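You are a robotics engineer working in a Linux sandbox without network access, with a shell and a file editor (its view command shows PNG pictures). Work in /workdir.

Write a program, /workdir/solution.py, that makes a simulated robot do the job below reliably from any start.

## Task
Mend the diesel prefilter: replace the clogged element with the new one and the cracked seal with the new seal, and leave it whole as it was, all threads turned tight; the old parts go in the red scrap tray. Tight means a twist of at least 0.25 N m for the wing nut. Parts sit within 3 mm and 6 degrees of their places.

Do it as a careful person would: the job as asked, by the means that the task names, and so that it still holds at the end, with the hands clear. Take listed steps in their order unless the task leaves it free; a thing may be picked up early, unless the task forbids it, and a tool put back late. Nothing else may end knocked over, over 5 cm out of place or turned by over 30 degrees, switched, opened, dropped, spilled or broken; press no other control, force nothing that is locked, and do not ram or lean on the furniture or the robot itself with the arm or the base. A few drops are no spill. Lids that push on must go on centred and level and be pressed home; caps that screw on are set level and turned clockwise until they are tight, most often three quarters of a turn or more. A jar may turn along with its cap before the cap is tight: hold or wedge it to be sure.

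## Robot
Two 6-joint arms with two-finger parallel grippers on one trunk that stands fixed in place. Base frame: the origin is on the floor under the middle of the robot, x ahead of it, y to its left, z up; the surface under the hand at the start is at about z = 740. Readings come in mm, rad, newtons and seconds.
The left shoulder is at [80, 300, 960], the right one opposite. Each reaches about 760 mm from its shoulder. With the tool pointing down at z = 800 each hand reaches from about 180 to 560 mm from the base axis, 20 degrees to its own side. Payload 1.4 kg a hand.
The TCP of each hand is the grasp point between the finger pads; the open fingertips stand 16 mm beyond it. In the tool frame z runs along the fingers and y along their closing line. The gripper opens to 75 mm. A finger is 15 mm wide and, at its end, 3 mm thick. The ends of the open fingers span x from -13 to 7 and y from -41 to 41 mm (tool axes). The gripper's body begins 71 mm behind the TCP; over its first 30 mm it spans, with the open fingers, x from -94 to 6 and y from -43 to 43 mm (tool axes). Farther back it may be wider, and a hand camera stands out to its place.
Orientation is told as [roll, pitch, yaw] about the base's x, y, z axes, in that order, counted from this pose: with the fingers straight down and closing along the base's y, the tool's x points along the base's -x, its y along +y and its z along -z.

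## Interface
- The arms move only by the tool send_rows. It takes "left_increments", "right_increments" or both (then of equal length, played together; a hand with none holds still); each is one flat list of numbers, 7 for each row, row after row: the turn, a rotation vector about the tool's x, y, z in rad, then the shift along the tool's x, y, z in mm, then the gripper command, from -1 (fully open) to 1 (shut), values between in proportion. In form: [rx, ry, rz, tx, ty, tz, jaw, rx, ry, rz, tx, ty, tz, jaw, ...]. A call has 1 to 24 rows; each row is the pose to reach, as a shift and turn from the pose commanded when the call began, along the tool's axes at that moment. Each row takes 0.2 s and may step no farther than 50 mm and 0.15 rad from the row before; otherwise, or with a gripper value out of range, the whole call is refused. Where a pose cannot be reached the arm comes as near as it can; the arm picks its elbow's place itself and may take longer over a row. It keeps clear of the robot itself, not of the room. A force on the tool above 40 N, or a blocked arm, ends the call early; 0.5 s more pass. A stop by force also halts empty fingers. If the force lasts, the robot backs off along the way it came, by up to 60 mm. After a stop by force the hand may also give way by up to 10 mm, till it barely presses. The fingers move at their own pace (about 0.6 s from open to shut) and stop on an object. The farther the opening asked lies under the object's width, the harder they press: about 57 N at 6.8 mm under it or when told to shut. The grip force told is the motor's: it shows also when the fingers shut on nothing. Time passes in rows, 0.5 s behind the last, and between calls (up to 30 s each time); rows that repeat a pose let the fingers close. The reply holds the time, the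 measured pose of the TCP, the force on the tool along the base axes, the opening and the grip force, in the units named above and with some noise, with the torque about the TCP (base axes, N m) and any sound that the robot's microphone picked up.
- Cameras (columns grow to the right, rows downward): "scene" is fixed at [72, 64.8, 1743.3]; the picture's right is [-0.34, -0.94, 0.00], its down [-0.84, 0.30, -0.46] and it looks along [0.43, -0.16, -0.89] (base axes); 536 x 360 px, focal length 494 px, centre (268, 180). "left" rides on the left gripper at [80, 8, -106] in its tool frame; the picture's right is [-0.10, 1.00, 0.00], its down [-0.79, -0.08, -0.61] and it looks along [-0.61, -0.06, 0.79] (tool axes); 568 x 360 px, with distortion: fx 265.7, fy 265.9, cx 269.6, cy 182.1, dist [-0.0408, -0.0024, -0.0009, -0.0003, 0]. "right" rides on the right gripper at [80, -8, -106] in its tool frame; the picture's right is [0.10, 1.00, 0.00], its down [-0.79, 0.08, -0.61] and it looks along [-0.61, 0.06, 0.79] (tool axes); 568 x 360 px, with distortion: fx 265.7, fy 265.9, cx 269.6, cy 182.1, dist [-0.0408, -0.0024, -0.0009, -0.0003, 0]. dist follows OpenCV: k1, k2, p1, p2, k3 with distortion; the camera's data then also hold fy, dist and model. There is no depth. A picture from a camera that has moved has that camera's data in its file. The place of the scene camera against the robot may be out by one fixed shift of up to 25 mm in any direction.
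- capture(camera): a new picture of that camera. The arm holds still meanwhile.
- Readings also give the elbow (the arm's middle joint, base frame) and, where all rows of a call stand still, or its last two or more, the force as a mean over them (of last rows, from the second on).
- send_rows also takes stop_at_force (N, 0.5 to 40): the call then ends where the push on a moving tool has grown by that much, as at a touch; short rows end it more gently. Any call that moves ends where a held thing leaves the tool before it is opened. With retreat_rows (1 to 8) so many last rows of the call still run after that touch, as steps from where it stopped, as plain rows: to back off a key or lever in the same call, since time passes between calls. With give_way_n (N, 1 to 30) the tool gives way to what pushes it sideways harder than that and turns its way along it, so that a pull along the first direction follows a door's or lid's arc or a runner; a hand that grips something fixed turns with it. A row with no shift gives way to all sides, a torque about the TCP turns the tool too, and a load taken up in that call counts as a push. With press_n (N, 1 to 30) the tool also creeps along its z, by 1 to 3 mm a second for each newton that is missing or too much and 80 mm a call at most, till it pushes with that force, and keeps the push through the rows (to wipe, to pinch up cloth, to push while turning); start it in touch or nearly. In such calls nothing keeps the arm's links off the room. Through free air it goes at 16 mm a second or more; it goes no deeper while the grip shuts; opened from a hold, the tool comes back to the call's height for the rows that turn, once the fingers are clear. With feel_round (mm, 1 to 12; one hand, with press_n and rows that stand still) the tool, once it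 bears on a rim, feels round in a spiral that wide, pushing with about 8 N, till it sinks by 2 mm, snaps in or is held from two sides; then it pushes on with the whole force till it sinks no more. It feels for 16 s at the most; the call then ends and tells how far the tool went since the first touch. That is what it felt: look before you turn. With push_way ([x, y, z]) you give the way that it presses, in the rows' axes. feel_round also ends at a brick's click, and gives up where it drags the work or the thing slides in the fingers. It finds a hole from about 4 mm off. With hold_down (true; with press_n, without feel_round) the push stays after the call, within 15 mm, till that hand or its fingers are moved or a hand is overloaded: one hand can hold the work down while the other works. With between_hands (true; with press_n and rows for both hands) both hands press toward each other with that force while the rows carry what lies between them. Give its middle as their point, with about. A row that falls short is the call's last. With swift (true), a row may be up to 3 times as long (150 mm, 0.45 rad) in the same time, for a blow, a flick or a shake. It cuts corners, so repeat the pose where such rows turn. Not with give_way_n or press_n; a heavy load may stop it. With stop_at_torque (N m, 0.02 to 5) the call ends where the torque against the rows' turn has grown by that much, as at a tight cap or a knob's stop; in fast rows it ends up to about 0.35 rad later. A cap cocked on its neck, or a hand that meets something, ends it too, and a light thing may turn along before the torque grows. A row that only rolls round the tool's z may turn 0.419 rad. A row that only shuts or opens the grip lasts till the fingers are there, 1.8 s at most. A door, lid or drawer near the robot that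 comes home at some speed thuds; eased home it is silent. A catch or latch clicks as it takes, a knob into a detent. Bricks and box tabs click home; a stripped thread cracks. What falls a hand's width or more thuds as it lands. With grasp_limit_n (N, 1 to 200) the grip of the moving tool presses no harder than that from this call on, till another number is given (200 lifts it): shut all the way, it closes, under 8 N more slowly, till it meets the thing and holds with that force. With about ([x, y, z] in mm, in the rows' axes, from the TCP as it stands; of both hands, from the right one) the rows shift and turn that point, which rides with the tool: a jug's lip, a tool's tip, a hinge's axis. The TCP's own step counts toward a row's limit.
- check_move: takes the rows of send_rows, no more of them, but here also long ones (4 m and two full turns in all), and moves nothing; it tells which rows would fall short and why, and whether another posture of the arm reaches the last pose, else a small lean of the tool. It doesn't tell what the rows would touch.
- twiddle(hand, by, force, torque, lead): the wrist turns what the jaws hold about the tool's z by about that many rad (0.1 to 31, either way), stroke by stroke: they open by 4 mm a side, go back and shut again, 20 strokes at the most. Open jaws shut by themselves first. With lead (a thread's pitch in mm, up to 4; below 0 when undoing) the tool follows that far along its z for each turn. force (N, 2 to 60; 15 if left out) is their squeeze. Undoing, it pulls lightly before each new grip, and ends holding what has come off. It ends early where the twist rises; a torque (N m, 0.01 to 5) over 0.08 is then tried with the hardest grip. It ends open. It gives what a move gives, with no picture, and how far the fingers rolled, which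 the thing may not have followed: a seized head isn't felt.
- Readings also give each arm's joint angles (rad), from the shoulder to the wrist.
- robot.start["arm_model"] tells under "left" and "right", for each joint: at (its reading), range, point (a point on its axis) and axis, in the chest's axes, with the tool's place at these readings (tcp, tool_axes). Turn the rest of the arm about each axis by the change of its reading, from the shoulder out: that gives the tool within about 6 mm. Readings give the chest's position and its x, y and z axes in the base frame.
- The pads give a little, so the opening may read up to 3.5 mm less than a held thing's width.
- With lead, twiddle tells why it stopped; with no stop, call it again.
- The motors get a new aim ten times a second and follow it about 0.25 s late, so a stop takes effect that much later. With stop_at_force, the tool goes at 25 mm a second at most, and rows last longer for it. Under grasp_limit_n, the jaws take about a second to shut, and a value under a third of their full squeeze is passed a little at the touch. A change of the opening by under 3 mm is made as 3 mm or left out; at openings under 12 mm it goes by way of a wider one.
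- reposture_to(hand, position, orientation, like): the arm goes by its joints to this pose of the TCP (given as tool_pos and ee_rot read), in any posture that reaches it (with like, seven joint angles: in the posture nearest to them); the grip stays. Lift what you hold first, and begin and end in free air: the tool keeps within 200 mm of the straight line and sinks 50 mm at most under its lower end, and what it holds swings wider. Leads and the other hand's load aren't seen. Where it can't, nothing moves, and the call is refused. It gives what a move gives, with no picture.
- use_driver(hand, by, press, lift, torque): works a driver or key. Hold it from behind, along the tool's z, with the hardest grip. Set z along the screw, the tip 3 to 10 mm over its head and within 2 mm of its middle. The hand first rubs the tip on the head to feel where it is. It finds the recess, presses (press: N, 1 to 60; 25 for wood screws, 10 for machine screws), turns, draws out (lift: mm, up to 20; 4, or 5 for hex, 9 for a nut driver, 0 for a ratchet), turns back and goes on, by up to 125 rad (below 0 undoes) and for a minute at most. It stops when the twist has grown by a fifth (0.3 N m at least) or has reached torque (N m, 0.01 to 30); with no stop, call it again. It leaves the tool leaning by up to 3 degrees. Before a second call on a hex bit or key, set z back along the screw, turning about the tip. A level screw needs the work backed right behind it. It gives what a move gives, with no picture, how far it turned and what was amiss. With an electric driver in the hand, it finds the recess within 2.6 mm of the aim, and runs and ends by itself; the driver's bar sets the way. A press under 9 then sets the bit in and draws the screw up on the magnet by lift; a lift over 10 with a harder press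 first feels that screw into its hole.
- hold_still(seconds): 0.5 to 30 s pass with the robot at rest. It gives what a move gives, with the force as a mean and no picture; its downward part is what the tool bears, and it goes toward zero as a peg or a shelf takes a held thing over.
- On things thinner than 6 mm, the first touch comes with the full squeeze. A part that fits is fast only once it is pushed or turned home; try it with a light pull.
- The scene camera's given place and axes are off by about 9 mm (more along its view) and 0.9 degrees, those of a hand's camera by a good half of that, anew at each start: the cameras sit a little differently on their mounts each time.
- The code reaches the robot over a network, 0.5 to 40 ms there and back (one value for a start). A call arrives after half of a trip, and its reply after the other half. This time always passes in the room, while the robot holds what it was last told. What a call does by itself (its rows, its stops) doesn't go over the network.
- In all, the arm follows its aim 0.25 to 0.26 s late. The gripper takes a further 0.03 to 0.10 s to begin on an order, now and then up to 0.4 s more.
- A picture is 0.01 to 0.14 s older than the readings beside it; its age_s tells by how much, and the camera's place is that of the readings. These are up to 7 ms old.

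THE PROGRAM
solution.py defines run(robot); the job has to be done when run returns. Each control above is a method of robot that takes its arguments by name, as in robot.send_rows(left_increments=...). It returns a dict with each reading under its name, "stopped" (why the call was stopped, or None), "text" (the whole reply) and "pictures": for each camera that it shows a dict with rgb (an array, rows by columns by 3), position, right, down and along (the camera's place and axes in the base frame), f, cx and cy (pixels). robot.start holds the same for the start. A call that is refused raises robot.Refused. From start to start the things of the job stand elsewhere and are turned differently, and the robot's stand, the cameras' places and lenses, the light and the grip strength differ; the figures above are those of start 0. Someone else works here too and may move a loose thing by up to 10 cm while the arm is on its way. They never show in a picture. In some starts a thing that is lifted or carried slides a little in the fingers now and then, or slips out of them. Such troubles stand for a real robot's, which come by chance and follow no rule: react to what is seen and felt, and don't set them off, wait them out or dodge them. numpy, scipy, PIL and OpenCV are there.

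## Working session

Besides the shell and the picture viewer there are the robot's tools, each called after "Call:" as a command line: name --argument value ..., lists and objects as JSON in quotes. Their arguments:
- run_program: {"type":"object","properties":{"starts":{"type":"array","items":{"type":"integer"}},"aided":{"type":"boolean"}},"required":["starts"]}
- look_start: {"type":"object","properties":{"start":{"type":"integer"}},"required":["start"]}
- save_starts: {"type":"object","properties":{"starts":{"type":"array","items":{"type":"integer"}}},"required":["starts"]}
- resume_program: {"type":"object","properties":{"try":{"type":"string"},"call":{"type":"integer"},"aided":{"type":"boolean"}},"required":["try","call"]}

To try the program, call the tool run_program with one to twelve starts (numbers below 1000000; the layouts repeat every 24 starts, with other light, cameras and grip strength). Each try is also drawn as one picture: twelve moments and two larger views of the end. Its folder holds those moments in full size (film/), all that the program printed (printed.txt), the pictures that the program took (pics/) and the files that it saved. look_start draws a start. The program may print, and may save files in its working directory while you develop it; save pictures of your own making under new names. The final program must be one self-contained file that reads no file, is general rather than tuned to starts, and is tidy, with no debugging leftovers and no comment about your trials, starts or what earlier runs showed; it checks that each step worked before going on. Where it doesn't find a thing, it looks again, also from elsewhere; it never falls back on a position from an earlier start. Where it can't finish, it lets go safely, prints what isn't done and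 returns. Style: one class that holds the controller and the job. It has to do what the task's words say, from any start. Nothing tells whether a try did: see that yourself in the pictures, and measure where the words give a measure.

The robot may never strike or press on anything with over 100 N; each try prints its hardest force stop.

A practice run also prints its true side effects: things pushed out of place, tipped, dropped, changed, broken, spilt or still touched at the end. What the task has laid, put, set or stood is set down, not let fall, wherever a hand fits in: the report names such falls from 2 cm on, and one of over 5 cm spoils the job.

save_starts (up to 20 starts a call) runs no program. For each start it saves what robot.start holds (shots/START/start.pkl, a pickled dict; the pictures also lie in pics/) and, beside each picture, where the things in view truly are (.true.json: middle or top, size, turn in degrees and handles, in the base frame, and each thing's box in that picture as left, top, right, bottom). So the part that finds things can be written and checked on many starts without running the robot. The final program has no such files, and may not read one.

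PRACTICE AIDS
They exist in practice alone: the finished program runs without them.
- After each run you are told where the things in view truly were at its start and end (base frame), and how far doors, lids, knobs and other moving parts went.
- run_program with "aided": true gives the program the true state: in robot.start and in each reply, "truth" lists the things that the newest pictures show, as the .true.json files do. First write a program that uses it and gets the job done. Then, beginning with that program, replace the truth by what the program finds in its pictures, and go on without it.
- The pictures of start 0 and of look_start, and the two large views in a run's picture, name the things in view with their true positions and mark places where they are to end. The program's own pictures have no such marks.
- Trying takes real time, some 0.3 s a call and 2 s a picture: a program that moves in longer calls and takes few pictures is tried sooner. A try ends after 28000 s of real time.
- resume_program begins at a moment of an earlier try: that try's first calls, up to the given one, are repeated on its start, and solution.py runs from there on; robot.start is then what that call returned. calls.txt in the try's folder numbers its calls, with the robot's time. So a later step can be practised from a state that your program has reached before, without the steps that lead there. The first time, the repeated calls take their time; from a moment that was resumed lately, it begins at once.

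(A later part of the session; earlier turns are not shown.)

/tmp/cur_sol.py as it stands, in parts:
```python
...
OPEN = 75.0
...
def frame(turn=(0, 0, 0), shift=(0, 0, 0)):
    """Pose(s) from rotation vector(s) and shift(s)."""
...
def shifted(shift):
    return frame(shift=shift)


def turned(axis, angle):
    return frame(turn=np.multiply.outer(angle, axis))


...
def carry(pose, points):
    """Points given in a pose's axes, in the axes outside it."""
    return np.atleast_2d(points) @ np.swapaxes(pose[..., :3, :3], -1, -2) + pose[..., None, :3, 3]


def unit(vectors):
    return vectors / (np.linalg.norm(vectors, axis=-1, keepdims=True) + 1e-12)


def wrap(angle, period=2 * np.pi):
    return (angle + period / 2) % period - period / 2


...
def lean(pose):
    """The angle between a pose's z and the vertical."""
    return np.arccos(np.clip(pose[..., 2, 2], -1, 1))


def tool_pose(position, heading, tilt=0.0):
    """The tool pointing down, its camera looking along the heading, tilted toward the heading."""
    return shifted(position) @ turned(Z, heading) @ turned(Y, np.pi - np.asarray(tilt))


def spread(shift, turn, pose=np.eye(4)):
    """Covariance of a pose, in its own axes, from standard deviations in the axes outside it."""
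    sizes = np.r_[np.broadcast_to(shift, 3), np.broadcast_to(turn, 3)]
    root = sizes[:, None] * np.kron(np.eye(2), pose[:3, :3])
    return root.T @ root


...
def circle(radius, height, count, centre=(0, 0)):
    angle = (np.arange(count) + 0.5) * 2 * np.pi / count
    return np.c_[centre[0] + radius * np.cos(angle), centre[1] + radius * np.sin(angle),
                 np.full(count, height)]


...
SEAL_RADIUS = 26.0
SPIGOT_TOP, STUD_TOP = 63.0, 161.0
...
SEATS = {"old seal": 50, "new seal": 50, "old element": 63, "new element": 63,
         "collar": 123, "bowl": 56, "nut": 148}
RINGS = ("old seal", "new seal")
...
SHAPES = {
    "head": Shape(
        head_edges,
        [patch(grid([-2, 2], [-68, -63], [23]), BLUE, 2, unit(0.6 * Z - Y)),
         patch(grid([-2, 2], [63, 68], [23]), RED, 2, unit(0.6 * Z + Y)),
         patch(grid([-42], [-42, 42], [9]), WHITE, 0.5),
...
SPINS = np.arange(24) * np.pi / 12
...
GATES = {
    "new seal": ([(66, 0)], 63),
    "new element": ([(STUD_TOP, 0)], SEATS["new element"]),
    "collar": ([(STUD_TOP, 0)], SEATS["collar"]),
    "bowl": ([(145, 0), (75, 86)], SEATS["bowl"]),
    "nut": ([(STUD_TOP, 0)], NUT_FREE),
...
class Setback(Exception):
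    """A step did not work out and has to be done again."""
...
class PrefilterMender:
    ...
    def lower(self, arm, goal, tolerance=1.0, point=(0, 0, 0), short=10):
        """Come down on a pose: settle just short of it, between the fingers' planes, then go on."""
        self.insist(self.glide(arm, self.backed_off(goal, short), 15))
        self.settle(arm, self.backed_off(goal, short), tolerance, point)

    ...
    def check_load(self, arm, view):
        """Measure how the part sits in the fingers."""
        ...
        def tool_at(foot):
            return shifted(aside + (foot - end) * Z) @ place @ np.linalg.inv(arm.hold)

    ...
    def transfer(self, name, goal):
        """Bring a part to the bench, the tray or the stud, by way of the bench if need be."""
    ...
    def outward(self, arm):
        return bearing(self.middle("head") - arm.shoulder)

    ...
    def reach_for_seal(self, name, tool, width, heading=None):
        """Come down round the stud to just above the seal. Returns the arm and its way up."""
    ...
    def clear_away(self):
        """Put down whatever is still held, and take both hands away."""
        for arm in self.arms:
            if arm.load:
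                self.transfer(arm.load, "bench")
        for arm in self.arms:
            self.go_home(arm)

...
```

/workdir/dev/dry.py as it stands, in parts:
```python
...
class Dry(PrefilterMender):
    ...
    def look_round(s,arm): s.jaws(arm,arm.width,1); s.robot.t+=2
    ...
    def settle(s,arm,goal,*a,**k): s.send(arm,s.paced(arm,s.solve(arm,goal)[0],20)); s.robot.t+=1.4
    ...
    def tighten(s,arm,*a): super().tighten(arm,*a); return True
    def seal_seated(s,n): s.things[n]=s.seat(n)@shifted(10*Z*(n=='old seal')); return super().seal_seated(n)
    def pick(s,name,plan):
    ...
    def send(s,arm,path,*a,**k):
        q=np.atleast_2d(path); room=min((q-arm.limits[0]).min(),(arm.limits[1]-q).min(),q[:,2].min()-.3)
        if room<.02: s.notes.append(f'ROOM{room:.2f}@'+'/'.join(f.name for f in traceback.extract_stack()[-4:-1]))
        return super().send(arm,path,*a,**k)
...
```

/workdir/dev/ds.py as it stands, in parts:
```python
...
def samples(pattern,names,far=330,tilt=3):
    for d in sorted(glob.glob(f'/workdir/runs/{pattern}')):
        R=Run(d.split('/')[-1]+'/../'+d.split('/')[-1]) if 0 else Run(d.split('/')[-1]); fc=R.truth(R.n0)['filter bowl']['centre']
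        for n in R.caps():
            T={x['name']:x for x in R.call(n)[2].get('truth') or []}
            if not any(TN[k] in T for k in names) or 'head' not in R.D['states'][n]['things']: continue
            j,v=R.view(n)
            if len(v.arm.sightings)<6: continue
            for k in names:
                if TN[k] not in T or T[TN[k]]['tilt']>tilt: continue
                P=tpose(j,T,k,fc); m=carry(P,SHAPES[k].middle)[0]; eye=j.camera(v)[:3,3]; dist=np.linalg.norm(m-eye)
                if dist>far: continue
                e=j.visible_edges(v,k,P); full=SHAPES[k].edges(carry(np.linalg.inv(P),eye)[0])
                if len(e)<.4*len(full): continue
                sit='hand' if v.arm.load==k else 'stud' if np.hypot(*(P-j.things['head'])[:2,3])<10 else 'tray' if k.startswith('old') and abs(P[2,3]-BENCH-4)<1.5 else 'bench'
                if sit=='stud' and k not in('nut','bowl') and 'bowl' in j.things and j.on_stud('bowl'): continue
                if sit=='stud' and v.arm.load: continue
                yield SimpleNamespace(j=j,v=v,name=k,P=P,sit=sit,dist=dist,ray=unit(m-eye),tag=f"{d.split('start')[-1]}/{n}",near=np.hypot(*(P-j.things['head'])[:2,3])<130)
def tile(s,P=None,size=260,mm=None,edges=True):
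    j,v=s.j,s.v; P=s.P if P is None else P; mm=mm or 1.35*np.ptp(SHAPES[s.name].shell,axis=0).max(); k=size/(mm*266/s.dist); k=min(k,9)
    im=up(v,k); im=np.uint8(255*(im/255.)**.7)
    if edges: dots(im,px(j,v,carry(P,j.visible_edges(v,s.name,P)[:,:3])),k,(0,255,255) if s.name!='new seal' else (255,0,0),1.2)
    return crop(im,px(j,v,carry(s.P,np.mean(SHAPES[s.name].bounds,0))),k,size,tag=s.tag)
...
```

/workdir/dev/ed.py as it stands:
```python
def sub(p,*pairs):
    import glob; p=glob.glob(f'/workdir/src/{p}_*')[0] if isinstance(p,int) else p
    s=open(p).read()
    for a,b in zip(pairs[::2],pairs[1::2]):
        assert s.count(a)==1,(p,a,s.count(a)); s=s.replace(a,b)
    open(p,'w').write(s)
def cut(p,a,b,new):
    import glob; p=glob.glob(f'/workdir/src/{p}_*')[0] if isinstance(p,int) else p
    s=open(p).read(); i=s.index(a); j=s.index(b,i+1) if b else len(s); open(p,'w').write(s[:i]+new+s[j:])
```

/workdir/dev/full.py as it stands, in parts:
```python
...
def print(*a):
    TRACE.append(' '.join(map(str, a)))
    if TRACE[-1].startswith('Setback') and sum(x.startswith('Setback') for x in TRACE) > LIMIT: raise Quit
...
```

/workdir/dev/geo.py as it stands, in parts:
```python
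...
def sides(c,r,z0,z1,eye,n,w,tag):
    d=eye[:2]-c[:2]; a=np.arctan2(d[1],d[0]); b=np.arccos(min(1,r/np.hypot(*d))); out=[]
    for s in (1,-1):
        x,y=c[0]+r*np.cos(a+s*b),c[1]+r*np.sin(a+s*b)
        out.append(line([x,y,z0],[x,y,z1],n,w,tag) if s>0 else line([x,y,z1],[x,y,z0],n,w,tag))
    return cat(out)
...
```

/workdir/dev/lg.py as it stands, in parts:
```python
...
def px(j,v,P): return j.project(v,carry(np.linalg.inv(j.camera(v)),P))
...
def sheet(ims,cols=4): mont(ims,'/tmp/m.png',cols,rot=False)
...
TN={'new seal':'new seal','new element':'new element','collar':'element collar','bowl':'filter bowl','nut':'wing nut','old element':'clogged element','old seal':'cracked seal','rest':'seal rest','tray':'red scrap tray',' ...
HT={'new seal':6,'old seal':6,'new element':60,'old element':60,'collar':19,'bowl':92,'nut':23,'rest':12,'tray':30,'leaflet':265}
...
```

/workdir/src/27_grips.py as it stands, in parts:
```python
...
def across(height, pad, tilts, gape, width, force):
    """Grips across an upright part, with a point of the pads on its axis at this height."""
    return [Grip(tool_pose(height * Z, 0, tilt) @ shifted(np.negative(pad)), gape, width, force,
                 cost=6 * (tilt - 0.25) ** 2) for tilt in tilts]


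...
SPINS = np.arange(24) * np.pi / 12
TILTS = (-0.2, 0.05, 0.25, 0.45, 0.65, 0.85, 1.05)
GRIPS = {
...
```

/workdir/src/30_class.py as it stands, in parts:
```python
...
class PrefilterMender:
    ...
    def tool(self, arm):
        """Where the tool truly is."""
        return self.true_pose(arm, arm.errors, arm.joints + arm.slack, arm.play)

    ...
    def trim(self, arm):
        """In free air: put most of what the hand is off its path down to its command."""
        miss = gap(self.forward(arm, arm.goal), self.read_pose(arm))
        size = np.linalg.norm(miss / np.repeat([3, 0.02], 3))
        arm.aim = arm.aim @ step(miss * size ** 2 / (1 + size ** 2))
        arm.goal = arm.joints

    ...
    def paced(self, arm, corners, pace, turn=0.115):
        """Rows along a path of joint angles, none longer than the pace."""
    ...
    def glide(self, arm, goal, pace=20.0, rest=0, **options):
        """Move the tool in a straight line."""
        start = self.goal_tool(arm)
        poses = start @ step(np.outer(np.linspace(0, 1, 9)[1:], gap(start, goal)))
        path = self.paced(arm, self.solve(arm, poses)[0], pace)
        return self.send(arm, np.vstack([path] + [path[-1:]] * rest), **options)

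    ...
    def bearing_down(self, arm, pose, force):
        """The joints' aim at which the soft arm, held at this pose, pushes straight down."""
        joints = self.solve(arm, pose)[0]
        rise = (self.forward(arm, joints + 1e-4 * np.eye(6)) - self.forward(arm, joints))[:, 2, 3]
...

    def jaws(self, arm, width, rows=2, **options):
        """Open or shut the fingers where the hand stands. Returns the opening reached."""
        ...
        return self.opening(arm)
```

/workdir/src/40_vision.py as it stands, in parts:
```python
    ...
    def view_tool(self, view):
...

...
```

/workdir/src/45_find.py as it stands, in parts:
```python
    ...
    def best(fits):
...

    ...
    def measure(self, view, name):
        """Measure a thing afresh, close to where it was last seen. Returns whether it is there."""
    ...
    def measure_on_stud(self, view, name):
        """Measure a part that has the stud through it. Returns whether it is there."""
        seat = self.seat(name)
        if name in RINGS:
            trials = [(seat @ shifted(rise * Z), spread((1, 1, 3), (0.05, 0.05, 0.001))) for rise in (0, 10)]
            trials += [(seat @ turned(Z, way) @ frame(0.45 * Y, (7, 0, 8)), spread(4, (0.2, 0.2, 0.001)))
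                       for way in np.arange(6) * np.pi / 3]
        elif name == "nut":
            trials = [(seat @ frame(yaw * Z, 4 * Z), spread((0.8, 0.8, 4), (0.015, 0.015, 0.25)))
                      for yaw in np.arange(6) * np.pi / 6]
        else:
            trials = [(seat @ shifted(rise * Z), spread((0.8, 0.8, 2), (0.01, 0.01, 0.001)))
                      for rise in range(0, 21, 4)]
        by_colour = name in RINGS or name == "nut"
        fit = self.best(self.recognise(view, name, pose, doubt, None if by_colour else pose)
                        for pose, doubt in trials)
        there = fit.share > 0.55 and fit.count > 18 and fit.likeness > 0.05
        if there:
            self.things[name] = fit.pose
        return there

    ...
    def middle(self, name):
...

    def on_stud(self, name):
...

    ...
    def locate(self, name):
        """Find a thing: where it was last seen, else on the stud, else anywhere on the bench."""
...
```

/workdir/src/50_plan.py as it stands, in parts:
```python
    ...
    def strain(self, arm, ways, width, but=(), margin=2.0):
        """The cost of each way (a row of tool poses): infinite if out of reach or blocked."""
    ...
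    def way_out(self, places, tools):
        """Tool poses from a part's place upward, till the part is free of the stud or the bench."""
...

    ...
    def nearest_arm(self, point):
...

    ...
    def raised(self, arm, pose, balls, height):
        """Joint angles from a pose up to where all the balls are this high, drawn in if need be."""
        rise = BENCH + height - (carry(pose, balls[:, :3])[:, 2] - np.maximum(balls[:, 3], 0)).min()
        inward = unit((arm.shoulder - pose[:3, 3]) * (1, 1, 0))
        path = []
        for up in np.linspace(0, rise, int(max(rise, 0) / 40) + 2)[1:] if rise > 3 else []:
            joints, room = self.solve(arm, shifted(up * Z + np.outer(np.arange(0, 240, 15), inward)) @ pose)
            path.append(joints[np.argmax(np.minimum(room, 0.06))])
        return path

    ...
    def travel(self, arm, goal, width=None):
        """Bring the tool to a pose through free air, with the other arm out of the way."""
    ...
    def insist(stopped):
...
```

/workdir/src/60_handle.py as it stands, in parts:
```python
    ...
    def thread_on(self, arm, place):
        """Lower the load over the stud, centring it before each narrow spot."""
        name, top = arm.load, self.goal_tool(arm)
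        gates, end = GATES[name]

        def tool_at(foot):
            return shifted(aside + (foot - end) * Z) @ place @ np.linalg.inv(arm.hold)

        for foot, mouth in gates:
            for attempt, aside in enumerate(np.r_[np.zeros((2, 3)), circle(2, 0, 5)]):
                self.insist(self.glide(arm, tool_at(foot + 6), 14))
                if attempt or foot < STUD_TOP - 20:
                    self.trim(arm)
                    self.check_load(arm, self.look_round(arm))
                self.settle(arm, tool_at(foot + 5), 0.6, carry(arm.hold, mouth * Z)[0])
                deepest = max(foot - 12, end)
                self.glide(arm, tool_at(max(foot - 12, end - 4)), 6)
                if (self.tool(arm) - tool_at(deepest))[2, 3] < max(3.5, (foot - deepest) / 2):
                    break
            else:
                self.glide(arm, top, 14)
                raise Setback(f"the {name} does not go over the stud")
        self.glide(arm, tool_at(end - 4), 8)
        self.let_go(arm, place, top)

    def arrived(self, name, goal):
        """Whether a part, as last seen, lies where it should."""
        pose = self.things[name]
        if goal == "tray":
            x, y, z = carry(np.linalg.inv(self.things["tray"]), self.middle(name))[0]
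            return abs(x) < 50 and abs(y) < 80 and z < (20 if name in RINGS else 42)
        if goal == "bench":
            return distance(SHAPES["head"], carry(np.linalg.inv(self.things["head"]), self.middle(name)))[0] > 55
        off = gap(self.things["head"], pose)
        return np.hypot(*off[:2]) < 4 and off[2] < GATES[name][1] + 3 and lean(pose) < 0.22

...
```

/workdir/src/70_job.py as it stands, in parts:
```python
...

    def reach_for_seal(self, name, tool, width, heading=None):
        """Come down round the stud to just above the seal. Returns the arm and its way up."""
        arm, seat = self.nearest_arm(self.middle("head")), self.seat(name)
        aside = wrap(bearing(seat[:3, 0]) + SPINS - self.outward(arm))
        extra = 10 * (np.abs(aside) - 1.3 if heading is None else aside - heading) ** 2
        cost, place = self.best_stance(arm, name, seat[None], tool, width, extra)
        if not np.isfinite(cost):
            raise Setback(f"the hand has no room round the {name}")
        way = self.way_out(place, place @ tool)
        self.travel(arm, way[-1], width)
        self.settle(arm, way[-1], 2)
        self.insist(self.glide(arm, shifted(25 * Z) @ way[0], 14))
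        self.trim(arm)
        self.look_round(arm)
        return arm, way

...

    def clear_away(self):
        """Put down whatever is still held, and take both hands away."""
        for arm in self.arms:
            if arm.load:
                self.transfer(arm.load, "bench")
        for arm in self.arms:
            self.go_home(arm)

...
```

```bash
cd /workdir
python3 - <<'E'
import sys; sys.path.insert(0,'dev')
from ed import *
cut(70,"    def reach_for_seal(","    def clear_away(",'''    def clasp_seal(self, name, side):
        """Come down round the stud and grip a seal across, where the stud keeps it round.

        Returns the arm and its way up from the pose that holds the seal level in its seat.
        """
        arm, seat, ring = self.nearest_arm(self.middle("head")), self.seat(name), self.things[name]
        ring = frame(unit(np.cross(Z, ring[:3, 2])) * lean(ring), ring[:3, 3])
        places = np.array([shifted(seat[:3, 3]), ring]) @ turned(Z, SPINS)[:, None]
        ways = self.way_out(places, places @ CLASP)
        cost = self.strain(arm, ways.reshape(len(SPINS), -1, 4, 4), OPEN, [name])
        cost += 3 * wrap(SPINS - self.outward(arm) - 1.3 * side) ** 2
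        if not np.isfinite(cost.min()):
            raise Setback(f"the hand has no room round the {name}")
        level, way = ways[cost.argmin()]
        self.travel(arm, way[-1], OPEN)
        self.settle(arm, way[-1], 3)
        self.lower(arm, way[0], short=14)
        self.insist(self.glide(arm, way[0], 8))
        self.settle(arm, way[0], 1)
        if abs(self.jaws(arm, 0, grasp_limit_n=200) - 56) > 3:
            self.unclasp(arm, way)
            raise Setback(f"the fingers did not get hold of the {name}")
        return arm, level

    def unclasp(self, arm, way):
        self.jaws(arm, OPEN)
        self.glide(arm, way[-1], 20)

    def seal_seated(self, name, within):
        """Look whether a seal lies in its seat all round."""
        self.locate(name)
        off = carry(np.linalg.inv(self.seat(name)) @ self.things[name], circle(SEAL_RADIUS, 0, 8))
        return self.on_stud(name) and off[:, 2].max() < within

    def unseat_old_seal(self):
        """Pull the old seal out of its seat, and leave it lying on the spigot."""
        for side in (1, -1, 1):
            if not self.seal_seated("old seal", 7):
                return
            arm, way = self.clasp_seal("old seal", side)
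            for pull in (28, 45, 62, 80):
                self.glide(arm, shifted(pull * Z) @ way[0], 12)
                if (self.tool(arm) - way[0])[2, 3] > pull / 2:
                    break
            self.settle(arm, shifted(17 * Z) @ way[0], 0.6)
            self.glide(arm, shifted(11 * Z) @ way[0])
            self.unclasp(arm, way)
        raise Setback("the old seal is still in its seat")

    def fit_new_seal(self):
        """Lay the new seal on the spigot, level it and push it home, from both sides."""
        self.transfer("new seal", "stud")
        for attempt, side in enumerate((1, -1, 1, -1)):
            arm, way = self.clasp_seal("new seal", side)
            rise = (self.things["new seal"] - self.seat("new seal"))[2, 3]
            self.glide(arm, shifted((rise + 3 * (rise > 7)) * Z) @ way[0], 8)
            self.send(arm, self.paced(arm, self.bearing_down(arm, way[0], 30 + 2 * attempt), 8))
            self.jaws(arm, 0, 3)
            self.send(arm, self.paced(arm, self.bearing_down(arm, way[0], 1), 20))
            self.unclasp(arm, way)
            if self.seal_seated("new seal", 3) and attempt:
                return
        raise Setback("the new seal is not home in its seat")

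''')
sub(27,"SPINS = ","CLASP = tool_pose(3 * Z, 0, -0.3) @ shifted(-7 * Z)\nSPINS = ","(-0.2, 0.05, 0.25, 0.45, 0.65, 0.85, 1.05)","(-0.3, -0.1, 0.1, 0.3, 0.55, 0.8, 1.05)","cost=6 * (tilt - 0.25) ** 2","cost=8 * abs(tilt + 0.3)")
sub(45,"spread((1, 1, 3), (0.05, 0.05, 0.001))) for rise in (0, 10)]","spread((0.7, 0.7, 2.5), (0.06, 0.06, 0.001)))\n                      for rise in (0, 5, 10)]")
cut(60,"        for foot, mouth in gates:","        self.glide(arm, tool_at(end - 4), 8)",'''        ahead = unit(np.cross(top[:3, 1], Z))
        for foot, mouth in gates:
            for attempt, aside in enumerate(np.outer((0, 0, 2, -2, 4, -4), ahead)):
                self.insist(self.glide(arm, tool_at(foot + 6), 14))
                if attempt or foot < STUD_TOP - 20:
                    self.trim(arm)
                    self.check_load(arm, self.look_round(arm))
                self.settle(arm, tool_at(foot + 5), 0.6, carry(arm.hold, mouth * Z)[0])
                deepest = max(foot - 12, end)
                self.glide(arm, tool_at(max(foot - 12, end - press)), 6)
                if name == "nut":
                    self.check_load(arm, self.look_round(arm))
                off = (self.tool(arm) @ arm.hold - place)[:3, 3] - (deepest - end) * Z
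                if off[2] < max(3.5, (foot - deepest) / 2) and (name != "nut" or np.hypot(*off[:2]) < 2.2):
                    break
            else:
                self.glide(arm, top, 14)
                raise Setback(f"the {name} does not go over the stud")
''')
sub(60,"tool_at(end - 4), 8)","tool_at(end - press), 8)","        gates, end = GATES[name]\n","        (gates, end), press = GATES[name], 1 if name in RINGS else 4\n",
"return np.hypot(*off[:2]) < 4 and off[2] < GATES[name][1] + 3 and lean(pose) < 0.22","aside, askew = (7, 0.4) if name in RINGS else (4, 0.2)\n        return np.hypot(*off[:2]) < aside and off[2] < GATES[name][1] + 3 and lean(pose) < askew")
sub('/workdir/dev/dry.py',"def seal_seated(s,n): s.things[n]=s.seat(n)@shifted(10*Z*(n=='old seal')); return super().seal_seated(n)",
"def clasp_seal(s,n,*a): s.gw=56; r=super().clasp_seal(n,*a); s.things[n]=s.seat(n)@shifted(10*Z*(n=='old seal')); return r")
E
dev/dryall 1
```

```text
0 618s 298 bowl:r0/4 coll:r0/5 olde:r0/8 olds:r1/10 news:r3/5 newe:r0/4 coll:r0/3 bowl:r0/2 nut:r0/3
1 624s 299 bowl:r0/5 coll:r0/5 olde:l0/7 olds:r1/9 news:r1/5 newe:r0/4 coll:r0/3 bowl:r0/2 nut:r0/3
2 612s 293 bowl:l0/5 coll:l0/5 olde:l0/7 olds:l1/10 news:l3/5 newe:l0/5 coll:l0/4 bowl:l0/3 nut:l0/4
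3 600s 295 bowl:r0/5 coll:r0/5 olde:r0/7 olds:l3/9 news:r3/5 ROOM-0.02@transfer/bring_over/travel newe:r0/4 coll:r0/3 bowl:r0/3 nut:r0/4
4 596s 294 bowl:r0/4 coll:r0/5 olde:r0/6 olds:r1/10 news:r3/6 newe:r0/4 coll:r0/3 bowl:r0/2 nut:r0/3
5 611s 294 bowl:r0/4 coll:r0/5 olde:r0/7 olds:r1/10 news:r3/6 newe:r0/4 coll:r0/3 bowl:r0/2 nut:r0/3
6 610s 295 bowl:r0/4 coll:r0/5 olde:r0/6 olds:r1/9 news:l3/7 newe:r0/3 coll:r0/3 bowl:r0/2 nut:r0/3
7 612s 294 bowl:r0/4 coll:r0/5 olde:r0/7 olds:r1/10 news:l1/6 newe:r0/4 coll:r0/3 bowl:r0/2 nut:r0/3
8 628s 300 bowl:r0/5 coll:r0/5 olde:l0/8 olds:r1/10 news:l1/7 newe:r0/4 coll:r0/4 bowl:r0/3 nut:r0/4
9 620s 298 bowl:r0/5 coll:r0/5 olde:l4/13 olds:r1/10 news:r1/7 ROOM-0.10@transfer/bring_over/travel newe:r0/4 coll:r0/4 bowl:r0/3 nut:r1/6
10 605s 292 bowl:r0/4 coll:r0/6 olde:r0/6 olds:r1/9 news:r3/5 newe:r0/4 coll:r0/3 bowl:r0/2 nut:r0/3
11 587s 290 bowl:r0/5 coll:r0/5 olde:r4/12 olds:r1/10 news:r3/5 newe:r0/5 coll:r0/4 bowl:r0/3 nut:r0/4
12 594s 293 bowl:r0/4 coll:r0/5 olde:r0/7 olds:r1/9 news:r1/5 newe:r0/4 coll:r0/3 bowl:r0/2 nut:r0/3
13 594s 293 bowl:l0/8 coll:l0/6 olde:l0/6 olds:l1/10 news:l1/5 newe:l0/4 coll:l0/3 bowl:l0/3 nut:l0/3
14 609s 294 bowl:l0/7 coll:l0/5 olde:l0/6 olds:l1/10 news:r3/6 newe:l0/5 coll:l0/4 bowl:l0/4 nut:l0/4
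15 606s 293 bowl:l0/8 coll:l0/6 olde:l0/6 olds:l1/10 news:l3/5 newe:l0/4 coll:l0/3 bowl:l0/2 nut:l0/4
16 610s 296 bowl:r0/5 ROOM0.01@transfer/bring_over/travel coll:r0/5 olde:r0/7 olds:l3/9 news:r3/5 newe:r0/4 coll:r0/3 bowl:r0/3 nut:r1/5
17 600s 292 bowl:l0/5 coll:l0/5 olde:l0/6 olds:l1/10 news:l3/5 newe:r4/10 coll:l0/4 bowl:l0/3 nut:l1/8
18 633s 299 bowl:r0/5 coll:r0/5 olde:r0/7 olds:l3/9 news:r1/8 newe:r0/4 coll:r0/3 bowl:r0/3 nut:r0/4
19 597s 293 bowl:r0/5 coll:r0/5 olde:r0/6 olds:r1/10 news:r1/6 newe:r0/3 coll:r0/3 bowl:r0/2 nut:r0/3
20 603s 295 bowl:l0/6 coll:l0/6 olde:l0/6 olds:l3/10 news:l3/5 newe:l0/5 coll:l0/3 bowl:l0/2 nut:r0/5
21 614s 297 bowl:r0/5 coll:r0/5 olde:l4/13 olds:r1/10 news:r3/6 newe:r0/5 coll:r0/4 bowl:r0/4 nut:r0/4
Setback: the nut does not go over the stud
22 674s 327 bowl:l0/8 coll:l0/6 olde:l0/6 olds:l1/10 news:r3/8 newe:l0/4 coll:l0/3 bowl:l0/2 nut:l1/6
23 635s 300 bowl:r0/4 coll:r0/6 olde:l0/7 olds:r1/9 news:r1/6 newe:r0/4 coll:r0/3 bowl:r0/2 nut:r0/3
```

```bash
cd /workdir && python3 - <<'E'
import sys; sys.path.insert(0,'dev')
from ed import *
sub(50,"            path.append(joints[np.argmax(np.minimum(room, 0.06))])\n","            path.append(np.clip(joints[np.argmax(np.minimum(room, 0.06))],\n                                arm.limits[0] + 0.05, arm.limits[1] - 0.05))\n")
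E
cat > dev/v6.py <<'E'
# offline accuracy of measure / measure_on_stud / check_load / spot: v6.py PATTERN names...
from ds import *
import collections
G=collections.defaultdict(list); rng=np.random.default_rng(0); ims=[]
for s in samples(sys.argv[1],sys.argv[2:],300,40):
    j,v,k=s.j,s.v,s.name; F=[]; rec=j.recognise; j.recognise=lambda *a,**kw:(F.append(rec(*a,**kw)),F[-1])[1]
    uv=px(j,v,carry(s.P,SHAPES[k].middle))[0]
    if abs(uv[0]-270)>90 or not 50<uv[1]<260: continue
    if s.sit=='stud' and any(o in j.things and j.on_stud(o) and SEATS[o]>SEATS[k] for o in SEATS if o!='bowl' and k!='bowl') or k=='bowl' and 'nut' in j.things and j.on_stud('nut'): continue
    if s.sit=='hand': v.arm.hold=shifted(rng.normal(size=3)*(1.5,.3,1.5))@v.arm.hold; j.check_load(v.arm,v); P=j.view_tool(v)@v.arm.hold; ok=j.best(F).share>.5
    elif s.sit=='stud': ok=j.measure_on_stud(v,k); P=j.best(F).pose
    else: j.things[k]=shifted(rng.normal(size=3)*(3,3,1))@s.P; ok=j.measure(v,k); P=j.things[k]
    f=min(F,key=lambda f:abs(f.pose-P).max()); m=HT[k]/2*Z; e=(carry(P,m)-carry(s.P,m))[0]; dl=np.degrees(lean(P))-s.tilt
    G[k,s.sit].append([ok,np.hypot(*e[:2]),e[2],dl,f.likeness,f.share,f.count])
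    if not ok or np.linalg.norm(e)>(3.5 if s.near else 6) or abs(dl)>4: print(s.tag,k,s.sit,ok,e.round(1),'lean %.0f/%d'%(dl+s.tilt,s.tilt),'[%.2f %.2f %d]'%(f.likeness,f.share,f.count)); ims.append(tile(s,f.pose,200))
for k in sorted(G):
    x=np.array(G[k],float); print(k,len(x),'ok %.2f'%x[:,0].mean(),'xy',np.percentile(x[:,1],[50,95]).round(1),'z',np.percentile(x[:,2],[5,50,95]).round(1),'lean',np.percentile(x[:,3],[5,95]).round(),'like',np.percentile(x[:,4],[5,50]),'share',np.percentile(x[:,5],[5,50]))
if ims: sheet(ims[:28],7)
E
python3 - <<'E'
import sys; sys.path.insert(0,'/workdir/dev')
from ed import *
sub('/workdir/dev/ds.py',"name=k,P=P,","name=k,P=P,tilt=T[TN[k]]['tilt'],")
E
export OMP_NUM_THREADS=1; python3 dev/v6.py '041*' 'old seal' 'new seal' 'old element' 'new element' collar nut bowl tray
```

```text
121/51 nut stud False [-0.2 -0.7  8.4] lean 0/0 [0.80 0.26 17]Traceback (most recent call last):
  File "/workdir/dev/v6.py", line 10, in <module>
    if s.sit=='hand': v.arm.hold=shifted(rng.normal(size=3)*(1.5,.3,1.5))@v.arm.hold; j.check_load(v.arm,v); P=j.view_tool(v)@v.arm.hold; ok=j.best(F).share>.5
                                                                                      ~~~~~~~~~~~~^^^^^^^^^
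  File "/tmp/cur_sol.py", line 1465, in check_load
    fit = self.recognise(view, arm.load, pose, root.T @ root, pose if wider == 1 else None)
  File "/workdir/dev/v6.py", line 6, in <lambda>
    j,v,k=s.j,s.v,s.name; F=[]; rec=j.recognise; j.recognise=lambda *a,**kw:(F.append(rec(*a,**kw)),F[-1])[1]
                                                                                      ~~~^^^^^^^^^
  File "/workdir/dev/v6.py", line 6, in <lambda>
    j,v,k=s.j,s.v,s.name; F=[]; rec=j.recognise; j.recognise=lambda *a,**kw:(F.append(rec(*a,**kw)),F[-1])[1]
                                                                                      ~~~^^^^^^^^^
  File "/workdir/dev/v6.py", line 6, in <lambda>
    j,v,k=s.j,s.v,s.name; F=[]; rec=j.recognise; j.recognise=lambda *a,**kw:(F.append(rec(*a,**kw)),F[-1])[1]
                                                                                      ~~~^^^^^^^^^
  [Previous line repeated 995 more times]
RecursionError: maximum recursion depth exceeded
```

```bash
cd /workdir && sed -i 's/j,v,k=s.j,s.v,s.name; F=\[\]; rec=j.recognise;/j,v,k=copy.copy(s.j),s.v,s.name; j.things=dict(j.things); F=[]; rec=j.recognise;/; s/^    uv=px/    if int(s.tag.split("\/")[1])<54: continue\n    uv=px/' dev/v6.py; export OMP_NUM_THREADS=1; python3 dev/v6.py '041*' 'old seal' 'new seal' 'old element' 'new element' collar nut bowl tray
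```

```text
121/128 bowl hand False [0.7 1.6 5.5] lean 2/0 [0.43 0.33 15]
121/177 tray bench False [-3.  -0.6 -0.2] lean 0/0 [0.70 0.33 13]
121/209 old seal stud True [-0.2  0.1 -1.6] lean 8/2 [0.91 0.60 43]
121/219 old seal stud True [-3.1  1.6  0.4] lean 16/2 [0.66 0.58 42]
121/228 tray bench False [-3.6 -0.   0.7] lean 0/0 [0.37 0.46 17]
121/318 new seal stud True [-1.   0.8  7.9] lean 21/0 [0.74 0.77 46]
121/335 new element bench True [ 3.4 -2.4 -0.6] lean 2/0 [0.83 0.94 90]
121/342 new element hand True [ 4.9  4.3 -2. ] lean 2/2 [0.41 0.67 47]
121/397 bowl hand False [ 0.3 -0.  -1. ] lean 1/2 [0.42 0.16 7]
121/408 bowl hand False [-0.8  0.1 -0.2] lean 0/1 [0.40 0.45 19]
121/431 nut hand True [ 2.8  2.7 -3.2] lean 2/0 [0.71 0.92 44]
122/129 bowl hand False [ 2.2 -3.2  2.3] lean 0/1 [0.48 0.32 15]
122/170 tray bench False [-7.2  1.5 -0.3] lean 0/0 [0.85 0.60 34]
122/185 old element hand True [ 1.8  5.8 -1.3] lean 1/1 [0.82 0.74 52]
122/197 tray bench False [ 1.8 -0.5 -1.5] lean 0/0 [0.76 0.43 20]
122/202 new element bench True [0.1 0.2 4.1] lean 4/0 [0.42 0.85 45]
122/222 old seal stud True [ 2.9 -1.5 -3.3] lean 2/1 [0.76 0.64 30]
122/237 tray bench False [-1.4 -5.8 -1.3] lean 0/0 [0.47 0.25 7]
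122/246 tray bench False [-1.4  1.8 -0.7] lean 0/0 [0.79 0.49 28]
122/270 new seal hand True [-2.   1.5  3.5] lean 1/2 [0.73 0.96 49]
122/283 new seal stud True [-1.6 -0.3  1.8] lean 20/8 [0.73 0.83 49]
122/317 new seal stud True [-0.8 -1.6  5.9] lean 25/7 [0.70 0.84 49]
122/329 new seal stud True [0.3 0.  3.6] lean 1/0 [0.74 0.80 39]
122/346 new element bench True [3.6 0.2 0.2] lean 2/0 [0.78 0.83 80]
122/355 new element hand True [ 4.  -3.3 -1.1] lean 2/2 [0.56 0.67 47]
122/419 bowl hand False [0.4 0.2 2.4] lean 1/1 [0.42 0.45 20]
123/206 old seal stud True [-0.   0.1  4.5] lean 7/0 [0.78 0.83 50]
123/237 tray bench False [-2.8  2.   0.3] lean 0/0 [0.45 0.14 5]
123/246 tray bench False [-1.1  0.2 -0.3] lean 0/0 [0.70 0.58 31]
123/249 tray bench False [-0.7  1.1 -0.3] lean 0/0 [0.55 0.44 21]
123/280 new seal stud True [ 2.8  1.6 -2. ] lean 1/2 [0.89 0.94 58]
123/296 new seal stud True [-1.4  1.5  6.3] lean 30/7 [0.74 0.85 51]
123/322 new element hand True [ 5.3  2.1 -0.4] lean 2/2 [0.58 0.74 51]
123/360 collar hand True [ 2.2  3.1 -2.1] lean 0/0 [0.05 0.73 36]
123/371 collar stud True [-1.9 -0.5  4.6] lean 0/0 [0.70 0.90 62]
123/377 bowl bench False [-4.4 -2.6  0.1] lean 0/0 [0.88 0.57 49]
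123/385 bowl hand False [0.8 0.5 2.8] lean 0/0 [0.42 0.40 19]
123/433 nut stud True [ 4.   2.4 -2.5] lean 1/17 [0.81 0.73 46]
123/436 nut stud True [ 3.7  2.9 -3.7] lean 1/17 [0.80 0.56 36]
123/439 nut stud True [ 0.9  5.3 -3.2] lean 1/17 [0.72 0.56 37]
123/490 nut stud False [ 0.1 -0.1  6.3] lean 0/0 [0.82 0.46 31]
128/135 bowl hand False [-1.3  1.  -0.8] lean 1/1 [0.42 0.02 1]
128/184 old element hand True [3.4 5.2 1.1] lean 1/1 [0.79 0.79 45]
128/184 tray bench False [-0.9  6.3 -0.3] lean 0/0 [0.58 0.53 21]
128/235 tray bench False [ 3.2  3.9 -0.5] lean 0/0 [0.73 0.30 17]
128/238 old seal bench False [ 0.3  1.7 -0. ] lean 0/33 [0.30 0.36 21]
128/249 tray bench False [-0.3 -1.  -0.8] lean 0/0 [0.52 0.14 5]
128/252 tray bench False [ 2.4 -3.9 -1.9] lean 0/0 [0.43 0.40 16]
128/261 tray bench False [-0.9 -1.  -2.5] lean 0/0 [0.75 0.42 28]
131/160 new element bench False [-0.9  0.4 -0.5] lean 0/0 [0.16 0.81 30]
131/173 tray bench True [ 3.   5.9 -0.1] lean 0/0 [0.93 0.64 39]
131/187 tray bench False [-1.5  5.5  0.3] lean 0/0 [0.68 0.56 22]
131/203 old seal stud True [0.1 0.1 3.5] lean 6/0 [0.64 0.80 48]
131/240 tray bench False [ 1.1  1.2 -1.2] lean 0/0 [0.81 0.43 26]
131/311 new seal stud True [ 0.9 -1.   4. ] lean 24/10 [0.75 0.86 51]
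131/325 new seal stud True [-1.   1.7  8.4] lean 26/0 [0.69 0.83 50]
131/353 new element hand True [4.7 1.3 0.1] lean 1/1 [0.47 0.67 47]
131/422 bowl hand False [ 0.6 -0.3  2.3] lean 1/2 [0.42 0.31 14]
131/436 bowl hand True [-3.1 -1.3  3. ] lean 1/1 [0.38 0.71 30]
131/449 bowl hand False [-2.  -1.5  3.8] lean 0/1 [0.42 0.44 18]
133/156 collar hand True [5.2 2.8 1.6] lean 0/0 [0.26 0.85 40]
133/165 collar bench True [4.2 4.7 0.1] lean 0/0 [0.91 0.95 73]
133/168 tray bench True [ 5.2  3.4 -0.3] lean 0/0 [0.93 0.61 37]
133/191 tray bench False [ 2.9 -1.1  0.7] lean 0/0 [0.77 0.54 31]
133/199 old seal stud True [0.4 0.2 4.6] lean 6/0 [0.61 0.83 50]
133/214 tray bench False [-0.4  3.5 -1. ] lean 0/0 [0.77 0.55 30]
133/234 tray bench False [ 1.  -3.7 -1.1] lean 0/0 [0.80 0.57 32]
133/247 tray bench False [-3.   3.9  0.2] lean 0/0 [0.54 0.21 8]
133/256 tray bench False [-2.4 -5.6 -1.1] lean 0/0 [0.77 0.53 31]
133/259 tray bench False [-0.9  3.1 -0.2] lean 0/0 [0.57 0.38 15]
133/277 new seal hand True [-1.7  2.4  3.4] lean 0/1 [0.73 0.95 52]
133/280 new seal hand True [-3.2  2.8  3.2] lean 0/1 [0.63 0.85 40]
133/307 new seal hand True [-2.8  2.4  2.9] lean 1/0 [0.67 0.89 39]
133/316 new seal hand True [-2.8  2.5  3.3] lean 1/1 [0.65 0.89 39]
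133/326 new seal hand True [-4.1  3.1  3.7] lean 0/1 [0.60 0.87 39]
133/361 new seal stud True [ 2.1 -1.9 -2.1] lean 1/1 [0.89 0.98 57]
133/394 new seal stud True [-0.6  0.6  3.4] lean 1/0 [0.60 0.94 51]
133/411 new element hand True [ 4.3 -2.5 -0.2] lean 1/1 [0.63 0.64 44]
133/471 bowl hand True [-1.4  1.4  4.7] lean 3/1 [0.42 0.57 26]
133/478 bowl hand False [-0.3  0.5 -0.8] lean 1/1 [0.44 0.07 3]
134/106 new seal bench False [-3.6 -5.2 -1.2] lean 0/0 [0.79 0.64 41]
134/128 bowl hand False [ 0.8 -0.6  1. ] lean 0/0 [0.33 0.47 21]
134/164 tray bench False [-0.9 -1.9 -0.1] lean 0/0 [0.85 0.52 28]
134/188 tray bench False [-1.9  1.6 -0.4] lean 0/0 [0.86 0.48 29]
134/191 tray bench False [ 0.5  3.6 -1.3] lean 0/0 [0.72 0.40 19]
134/210 new element bench True [ 3.  -3.4 -2. ] lean 2/0 [0.81 0.95 92]
134/213 tray bench False [-0.1 -1.7  0.2] lean 0/0 [0.84 0.49 28]
134/219 old seal stud True [ 1.  -0.8 -1.4] lean 10/5 [0.54 0.76 28]
134/227 old seal hand True [1.4 0.5 3.1] lean 10/16 [0.64 0.85 41]
134/227 tray bench False [-0.2  1.4 -0.1] lean 0/0 [0.55 0.12 4]
134/230 old seal hand True [0.2 0.5 2.4] lean 2/8 [0.60 0.63 31]
134/230 tray bench False [ 0.1 -2.7  0.8] lean 0/0 [0.44 0.26 9]
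134/239 tray bench False [1.2 1.1 0.3] lean 0/0 [0.80 0.55 32]
143/180 old element hand True [0.6 6.  0.3] lean 1/1 [0.65 0.68 40]
143/180 tray bench False [-0.5  2.  -0.3] lean 0/0 [0.63 0.59 23]
143/200 old seal stud True [ 0.2 -0.1  4. ] lean 6/0 [0.88 0.75 45]
143/223 old seal stud False [-0.2 -1.  -2. ] lean 6/3 [0.77 0.54 38]
143/231 tray bench False [-0.6 -3.1 -0.9] lean 0/0 [0.51 0.42 15]
143/241 old element tray True [ 6.4  0.5 -3. ] lean 2/0 [0.91 0.92 89]
143/241 tray bench False [-0.8 -4.7 -0.4] lean 0/0 [0.74 0.33 21]
143/265 new seal hand True [-2.1 -1.6  2.9] lean 1/2 [0.74 0.98 48]
143/286 new seal hand True [-1.6 -2.4  2.2] lean 2/2 [0.74 0.96 51]
143/289 new seal hand True [-2.2 -3.   3.8] lean 1/1 [0.73 0.94 48]
143/292 new seal hand True [-3.2 -3.3  4. ] lean 0/1 [0.62 0.93 40]
143/297 new seal hand True [-2.8 -4.   3.8] lean 1/1 [0.60 0.95 41]
143/303 new seal hand True [-2.2 -3.3  3.2] lean 1/1 [0.62 0.95 41]
143/313 new seal hand True [-3.1 -2.9  3.3] lean 0/1 [0.62 0.93 39]
143/350 new seal hand True [-4.7 -0.3  4. ] lean 0/2 [0.72 0.94 48]
143/359 new seal hand True [-4.9  0.2  3.3] lean 1/2 [0.58 0.90 38]
143/363 new seal hand True [-5.9  0.3  4.9] lean 0/2 [0.57 0.91 40]
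143/372 new seal hand True [-4.8  0.3  4.3] lean 1/2 [0.60 0.95 40]
143/429 new seal hand True [-2.7 -1.8  2.6] lean 1/2 [0.62 0.94 44]
143/433 new seal hand True [-3.8 -3.7  3.6] lean 1/2 [0.55 0.93 39]
143/453 new seal hand True [-2.8 -3.3  3.1] lean 1/1 [0.61 0.89 40]
143/493 new seal stud True [ 2.8  2.  -2. ] lean 1/1 [0.89 0.97 58]
143/510 new seal stud True [-0.9  1.3  5. ] lean 30/9 [0.71 0.86 48]
143/538 new element hand True [ 3.6  4.5 -1.5] lean 2/2 [0.59 0.76 54]
143/568 collar hand True [ 2.8  2.2 -1.9] lean 1/0 [0.27 0.63 32]
143/586 bowl bench False [-9.6 -3.3  0.8] lean 0/0 [0.90 0.56 48]
143/603 bowl hand True [ 0.4 -0.2  3. ] lean 9/1 [0.45 0.51 24]
('bowl', 'bench') 20 ok 0.90 xy [0.8 5.4] z [-0.8  0.8  2.2] lean [0. 1.] like [0.82 0.93] share [0.57 0.91]
('bowl', 'hand') 25 ok 0.56 xy [1.7 4.9] z [-0.8  1.7  4.5] lean [-1.  3.] like [0.37 0.42] share [0.08 0.51]
('bowl', 'stud') 21 ok 1.00 xy [0.6 1.6] z [-0.1  0.3  2.5] lean [0. 0.] like [0.39 0.8 ] share [0.7  0.85]
('collar', 'bench') 24 ok 1.00 xy [2.  4.6] z [-1.7 -0.5  0.7] lean [0. 0.] like [0.81 0.9 ] share [0.92 0.95]
('collar', 'hand') 15 ok 1.00 xy [2.5 4.6] z [-2.  -0.2  1.6] lean [0. 1.] like [-0.19  0.26] share [0.6  0.84]
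('collar', 'stud') 22 ok 1.00 xy [0.7 1.4] z [0.2 1.7 2.7] lean [0. 0.] like [0.53 0.64] share [0.8 0.9]
('new element', 'bench') 23 ok 0.96 xy [1.6 4.4] z [-1.7 -0.3  1.9] lean [0. 3.] like [0.43 0.64] share [0.77 0.85]
('new element', 'hand') 6 ok 1.00 xy [5.4 6.4] z [-1.8 -0.7  0. ] lean [-0.  0.] like [0.43 0.57] share [0.65 0.67]
('new element', 'stud') 6 ok 1.00 xy [0.6 1.3] z [0.2 0.8 1.9] lean [0. 0.] like [0.59 0.66] share [0.83 0.92]
('new seal', 'bench') 28 ok 0.96 xy [1.9 4.6] z [-1.1  0.7  1.9] lean [0. 0.] like [0.83 0.98] share [0.75 0.95]
('new seal', 'hand') 51 ok 1.00 xy [2.1 5. ] z [0.  1.8 4. ] lean [-1.  1.] like [0.59 0.67] share [0.88 0.94]
('new seal', 'stud') 42 ok 1.00 xy [0.8 2.9] z [-2.   1.9  6.3] lean [-2. 21.] like [0.58 0.75] share [0.8  0.94]
('nut', 'bench') 23 ok 1.00 xy [1.2 3.6] z [-1.2  0.3  1.9] lean [0. 0.] like [0.78 0.92] share [0.78 0.87]
('nut', 'hand') 14 ok 1.00 xy [2.  4.1] z [-2.4  0.2  1.2] lean [-1.  1.] like [0.63 0.71] share [0.9  0.98]
('nut', 'stud') 56 ok 0.98 xy [0.2 1.7] z [-0.8  0.4  1.1] lean [-4.  1.] like [0.75 0.84] share [0.63 0.9 ]
('old element', 'hand') 8 ok 1.00 xy [3.1 6.1] z [-0.8  0.9  2.1] lean [-1.  1.] like [0.58 0.78] share [0.69 0.77]
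('old element', 'stud') 8 ok 1.00 xy [0.1 0.7] z [0.3 0.5 0.9] lean [0. 0.] like [0.59 0.62] share [0.94 0.97]
('old element', 'tray') 37 ok 1.00 xy [1.8 3.7] z [-1.1  0.2  1.4] lean [0. 3.] like [0.77 0.86] share [0.85 0.94]
('old seal', 'bench') 1 ok 0.00 xy [1.7 1.7] z [-0. -0. -0.] lean [-33. -33.] like [0.3 0.3] share [0.36 0.36]
('old seal', 'hand') 10 ok 1.00 xy [1.4 2.6] z [0.3 2.4 3.1] lean [-6.  0.] like [0.59 0.65] share [0.71 0.86]
('old seal', 'stud') 33 ok 0.97 xy [0.9 2.9] z [-2.3 -0.5  4.2] lean [-1.  7.] like [0.63 0.77] share [0.58 0.72]
('old seal', 'tray') 16 ok 1.00 xy [1.3 2.3] z [-1.8 -0.3  1.1] lean [0. 0.] like [0.78 0.92] share [0.66 0.82]
('tray', 'bench') 58 ok 0.45 xy [2.6 6.2] z [-1.3  0.2  2.2] lean [0. 1.] like [0.45 0.74] share [0.2  0.58]
```

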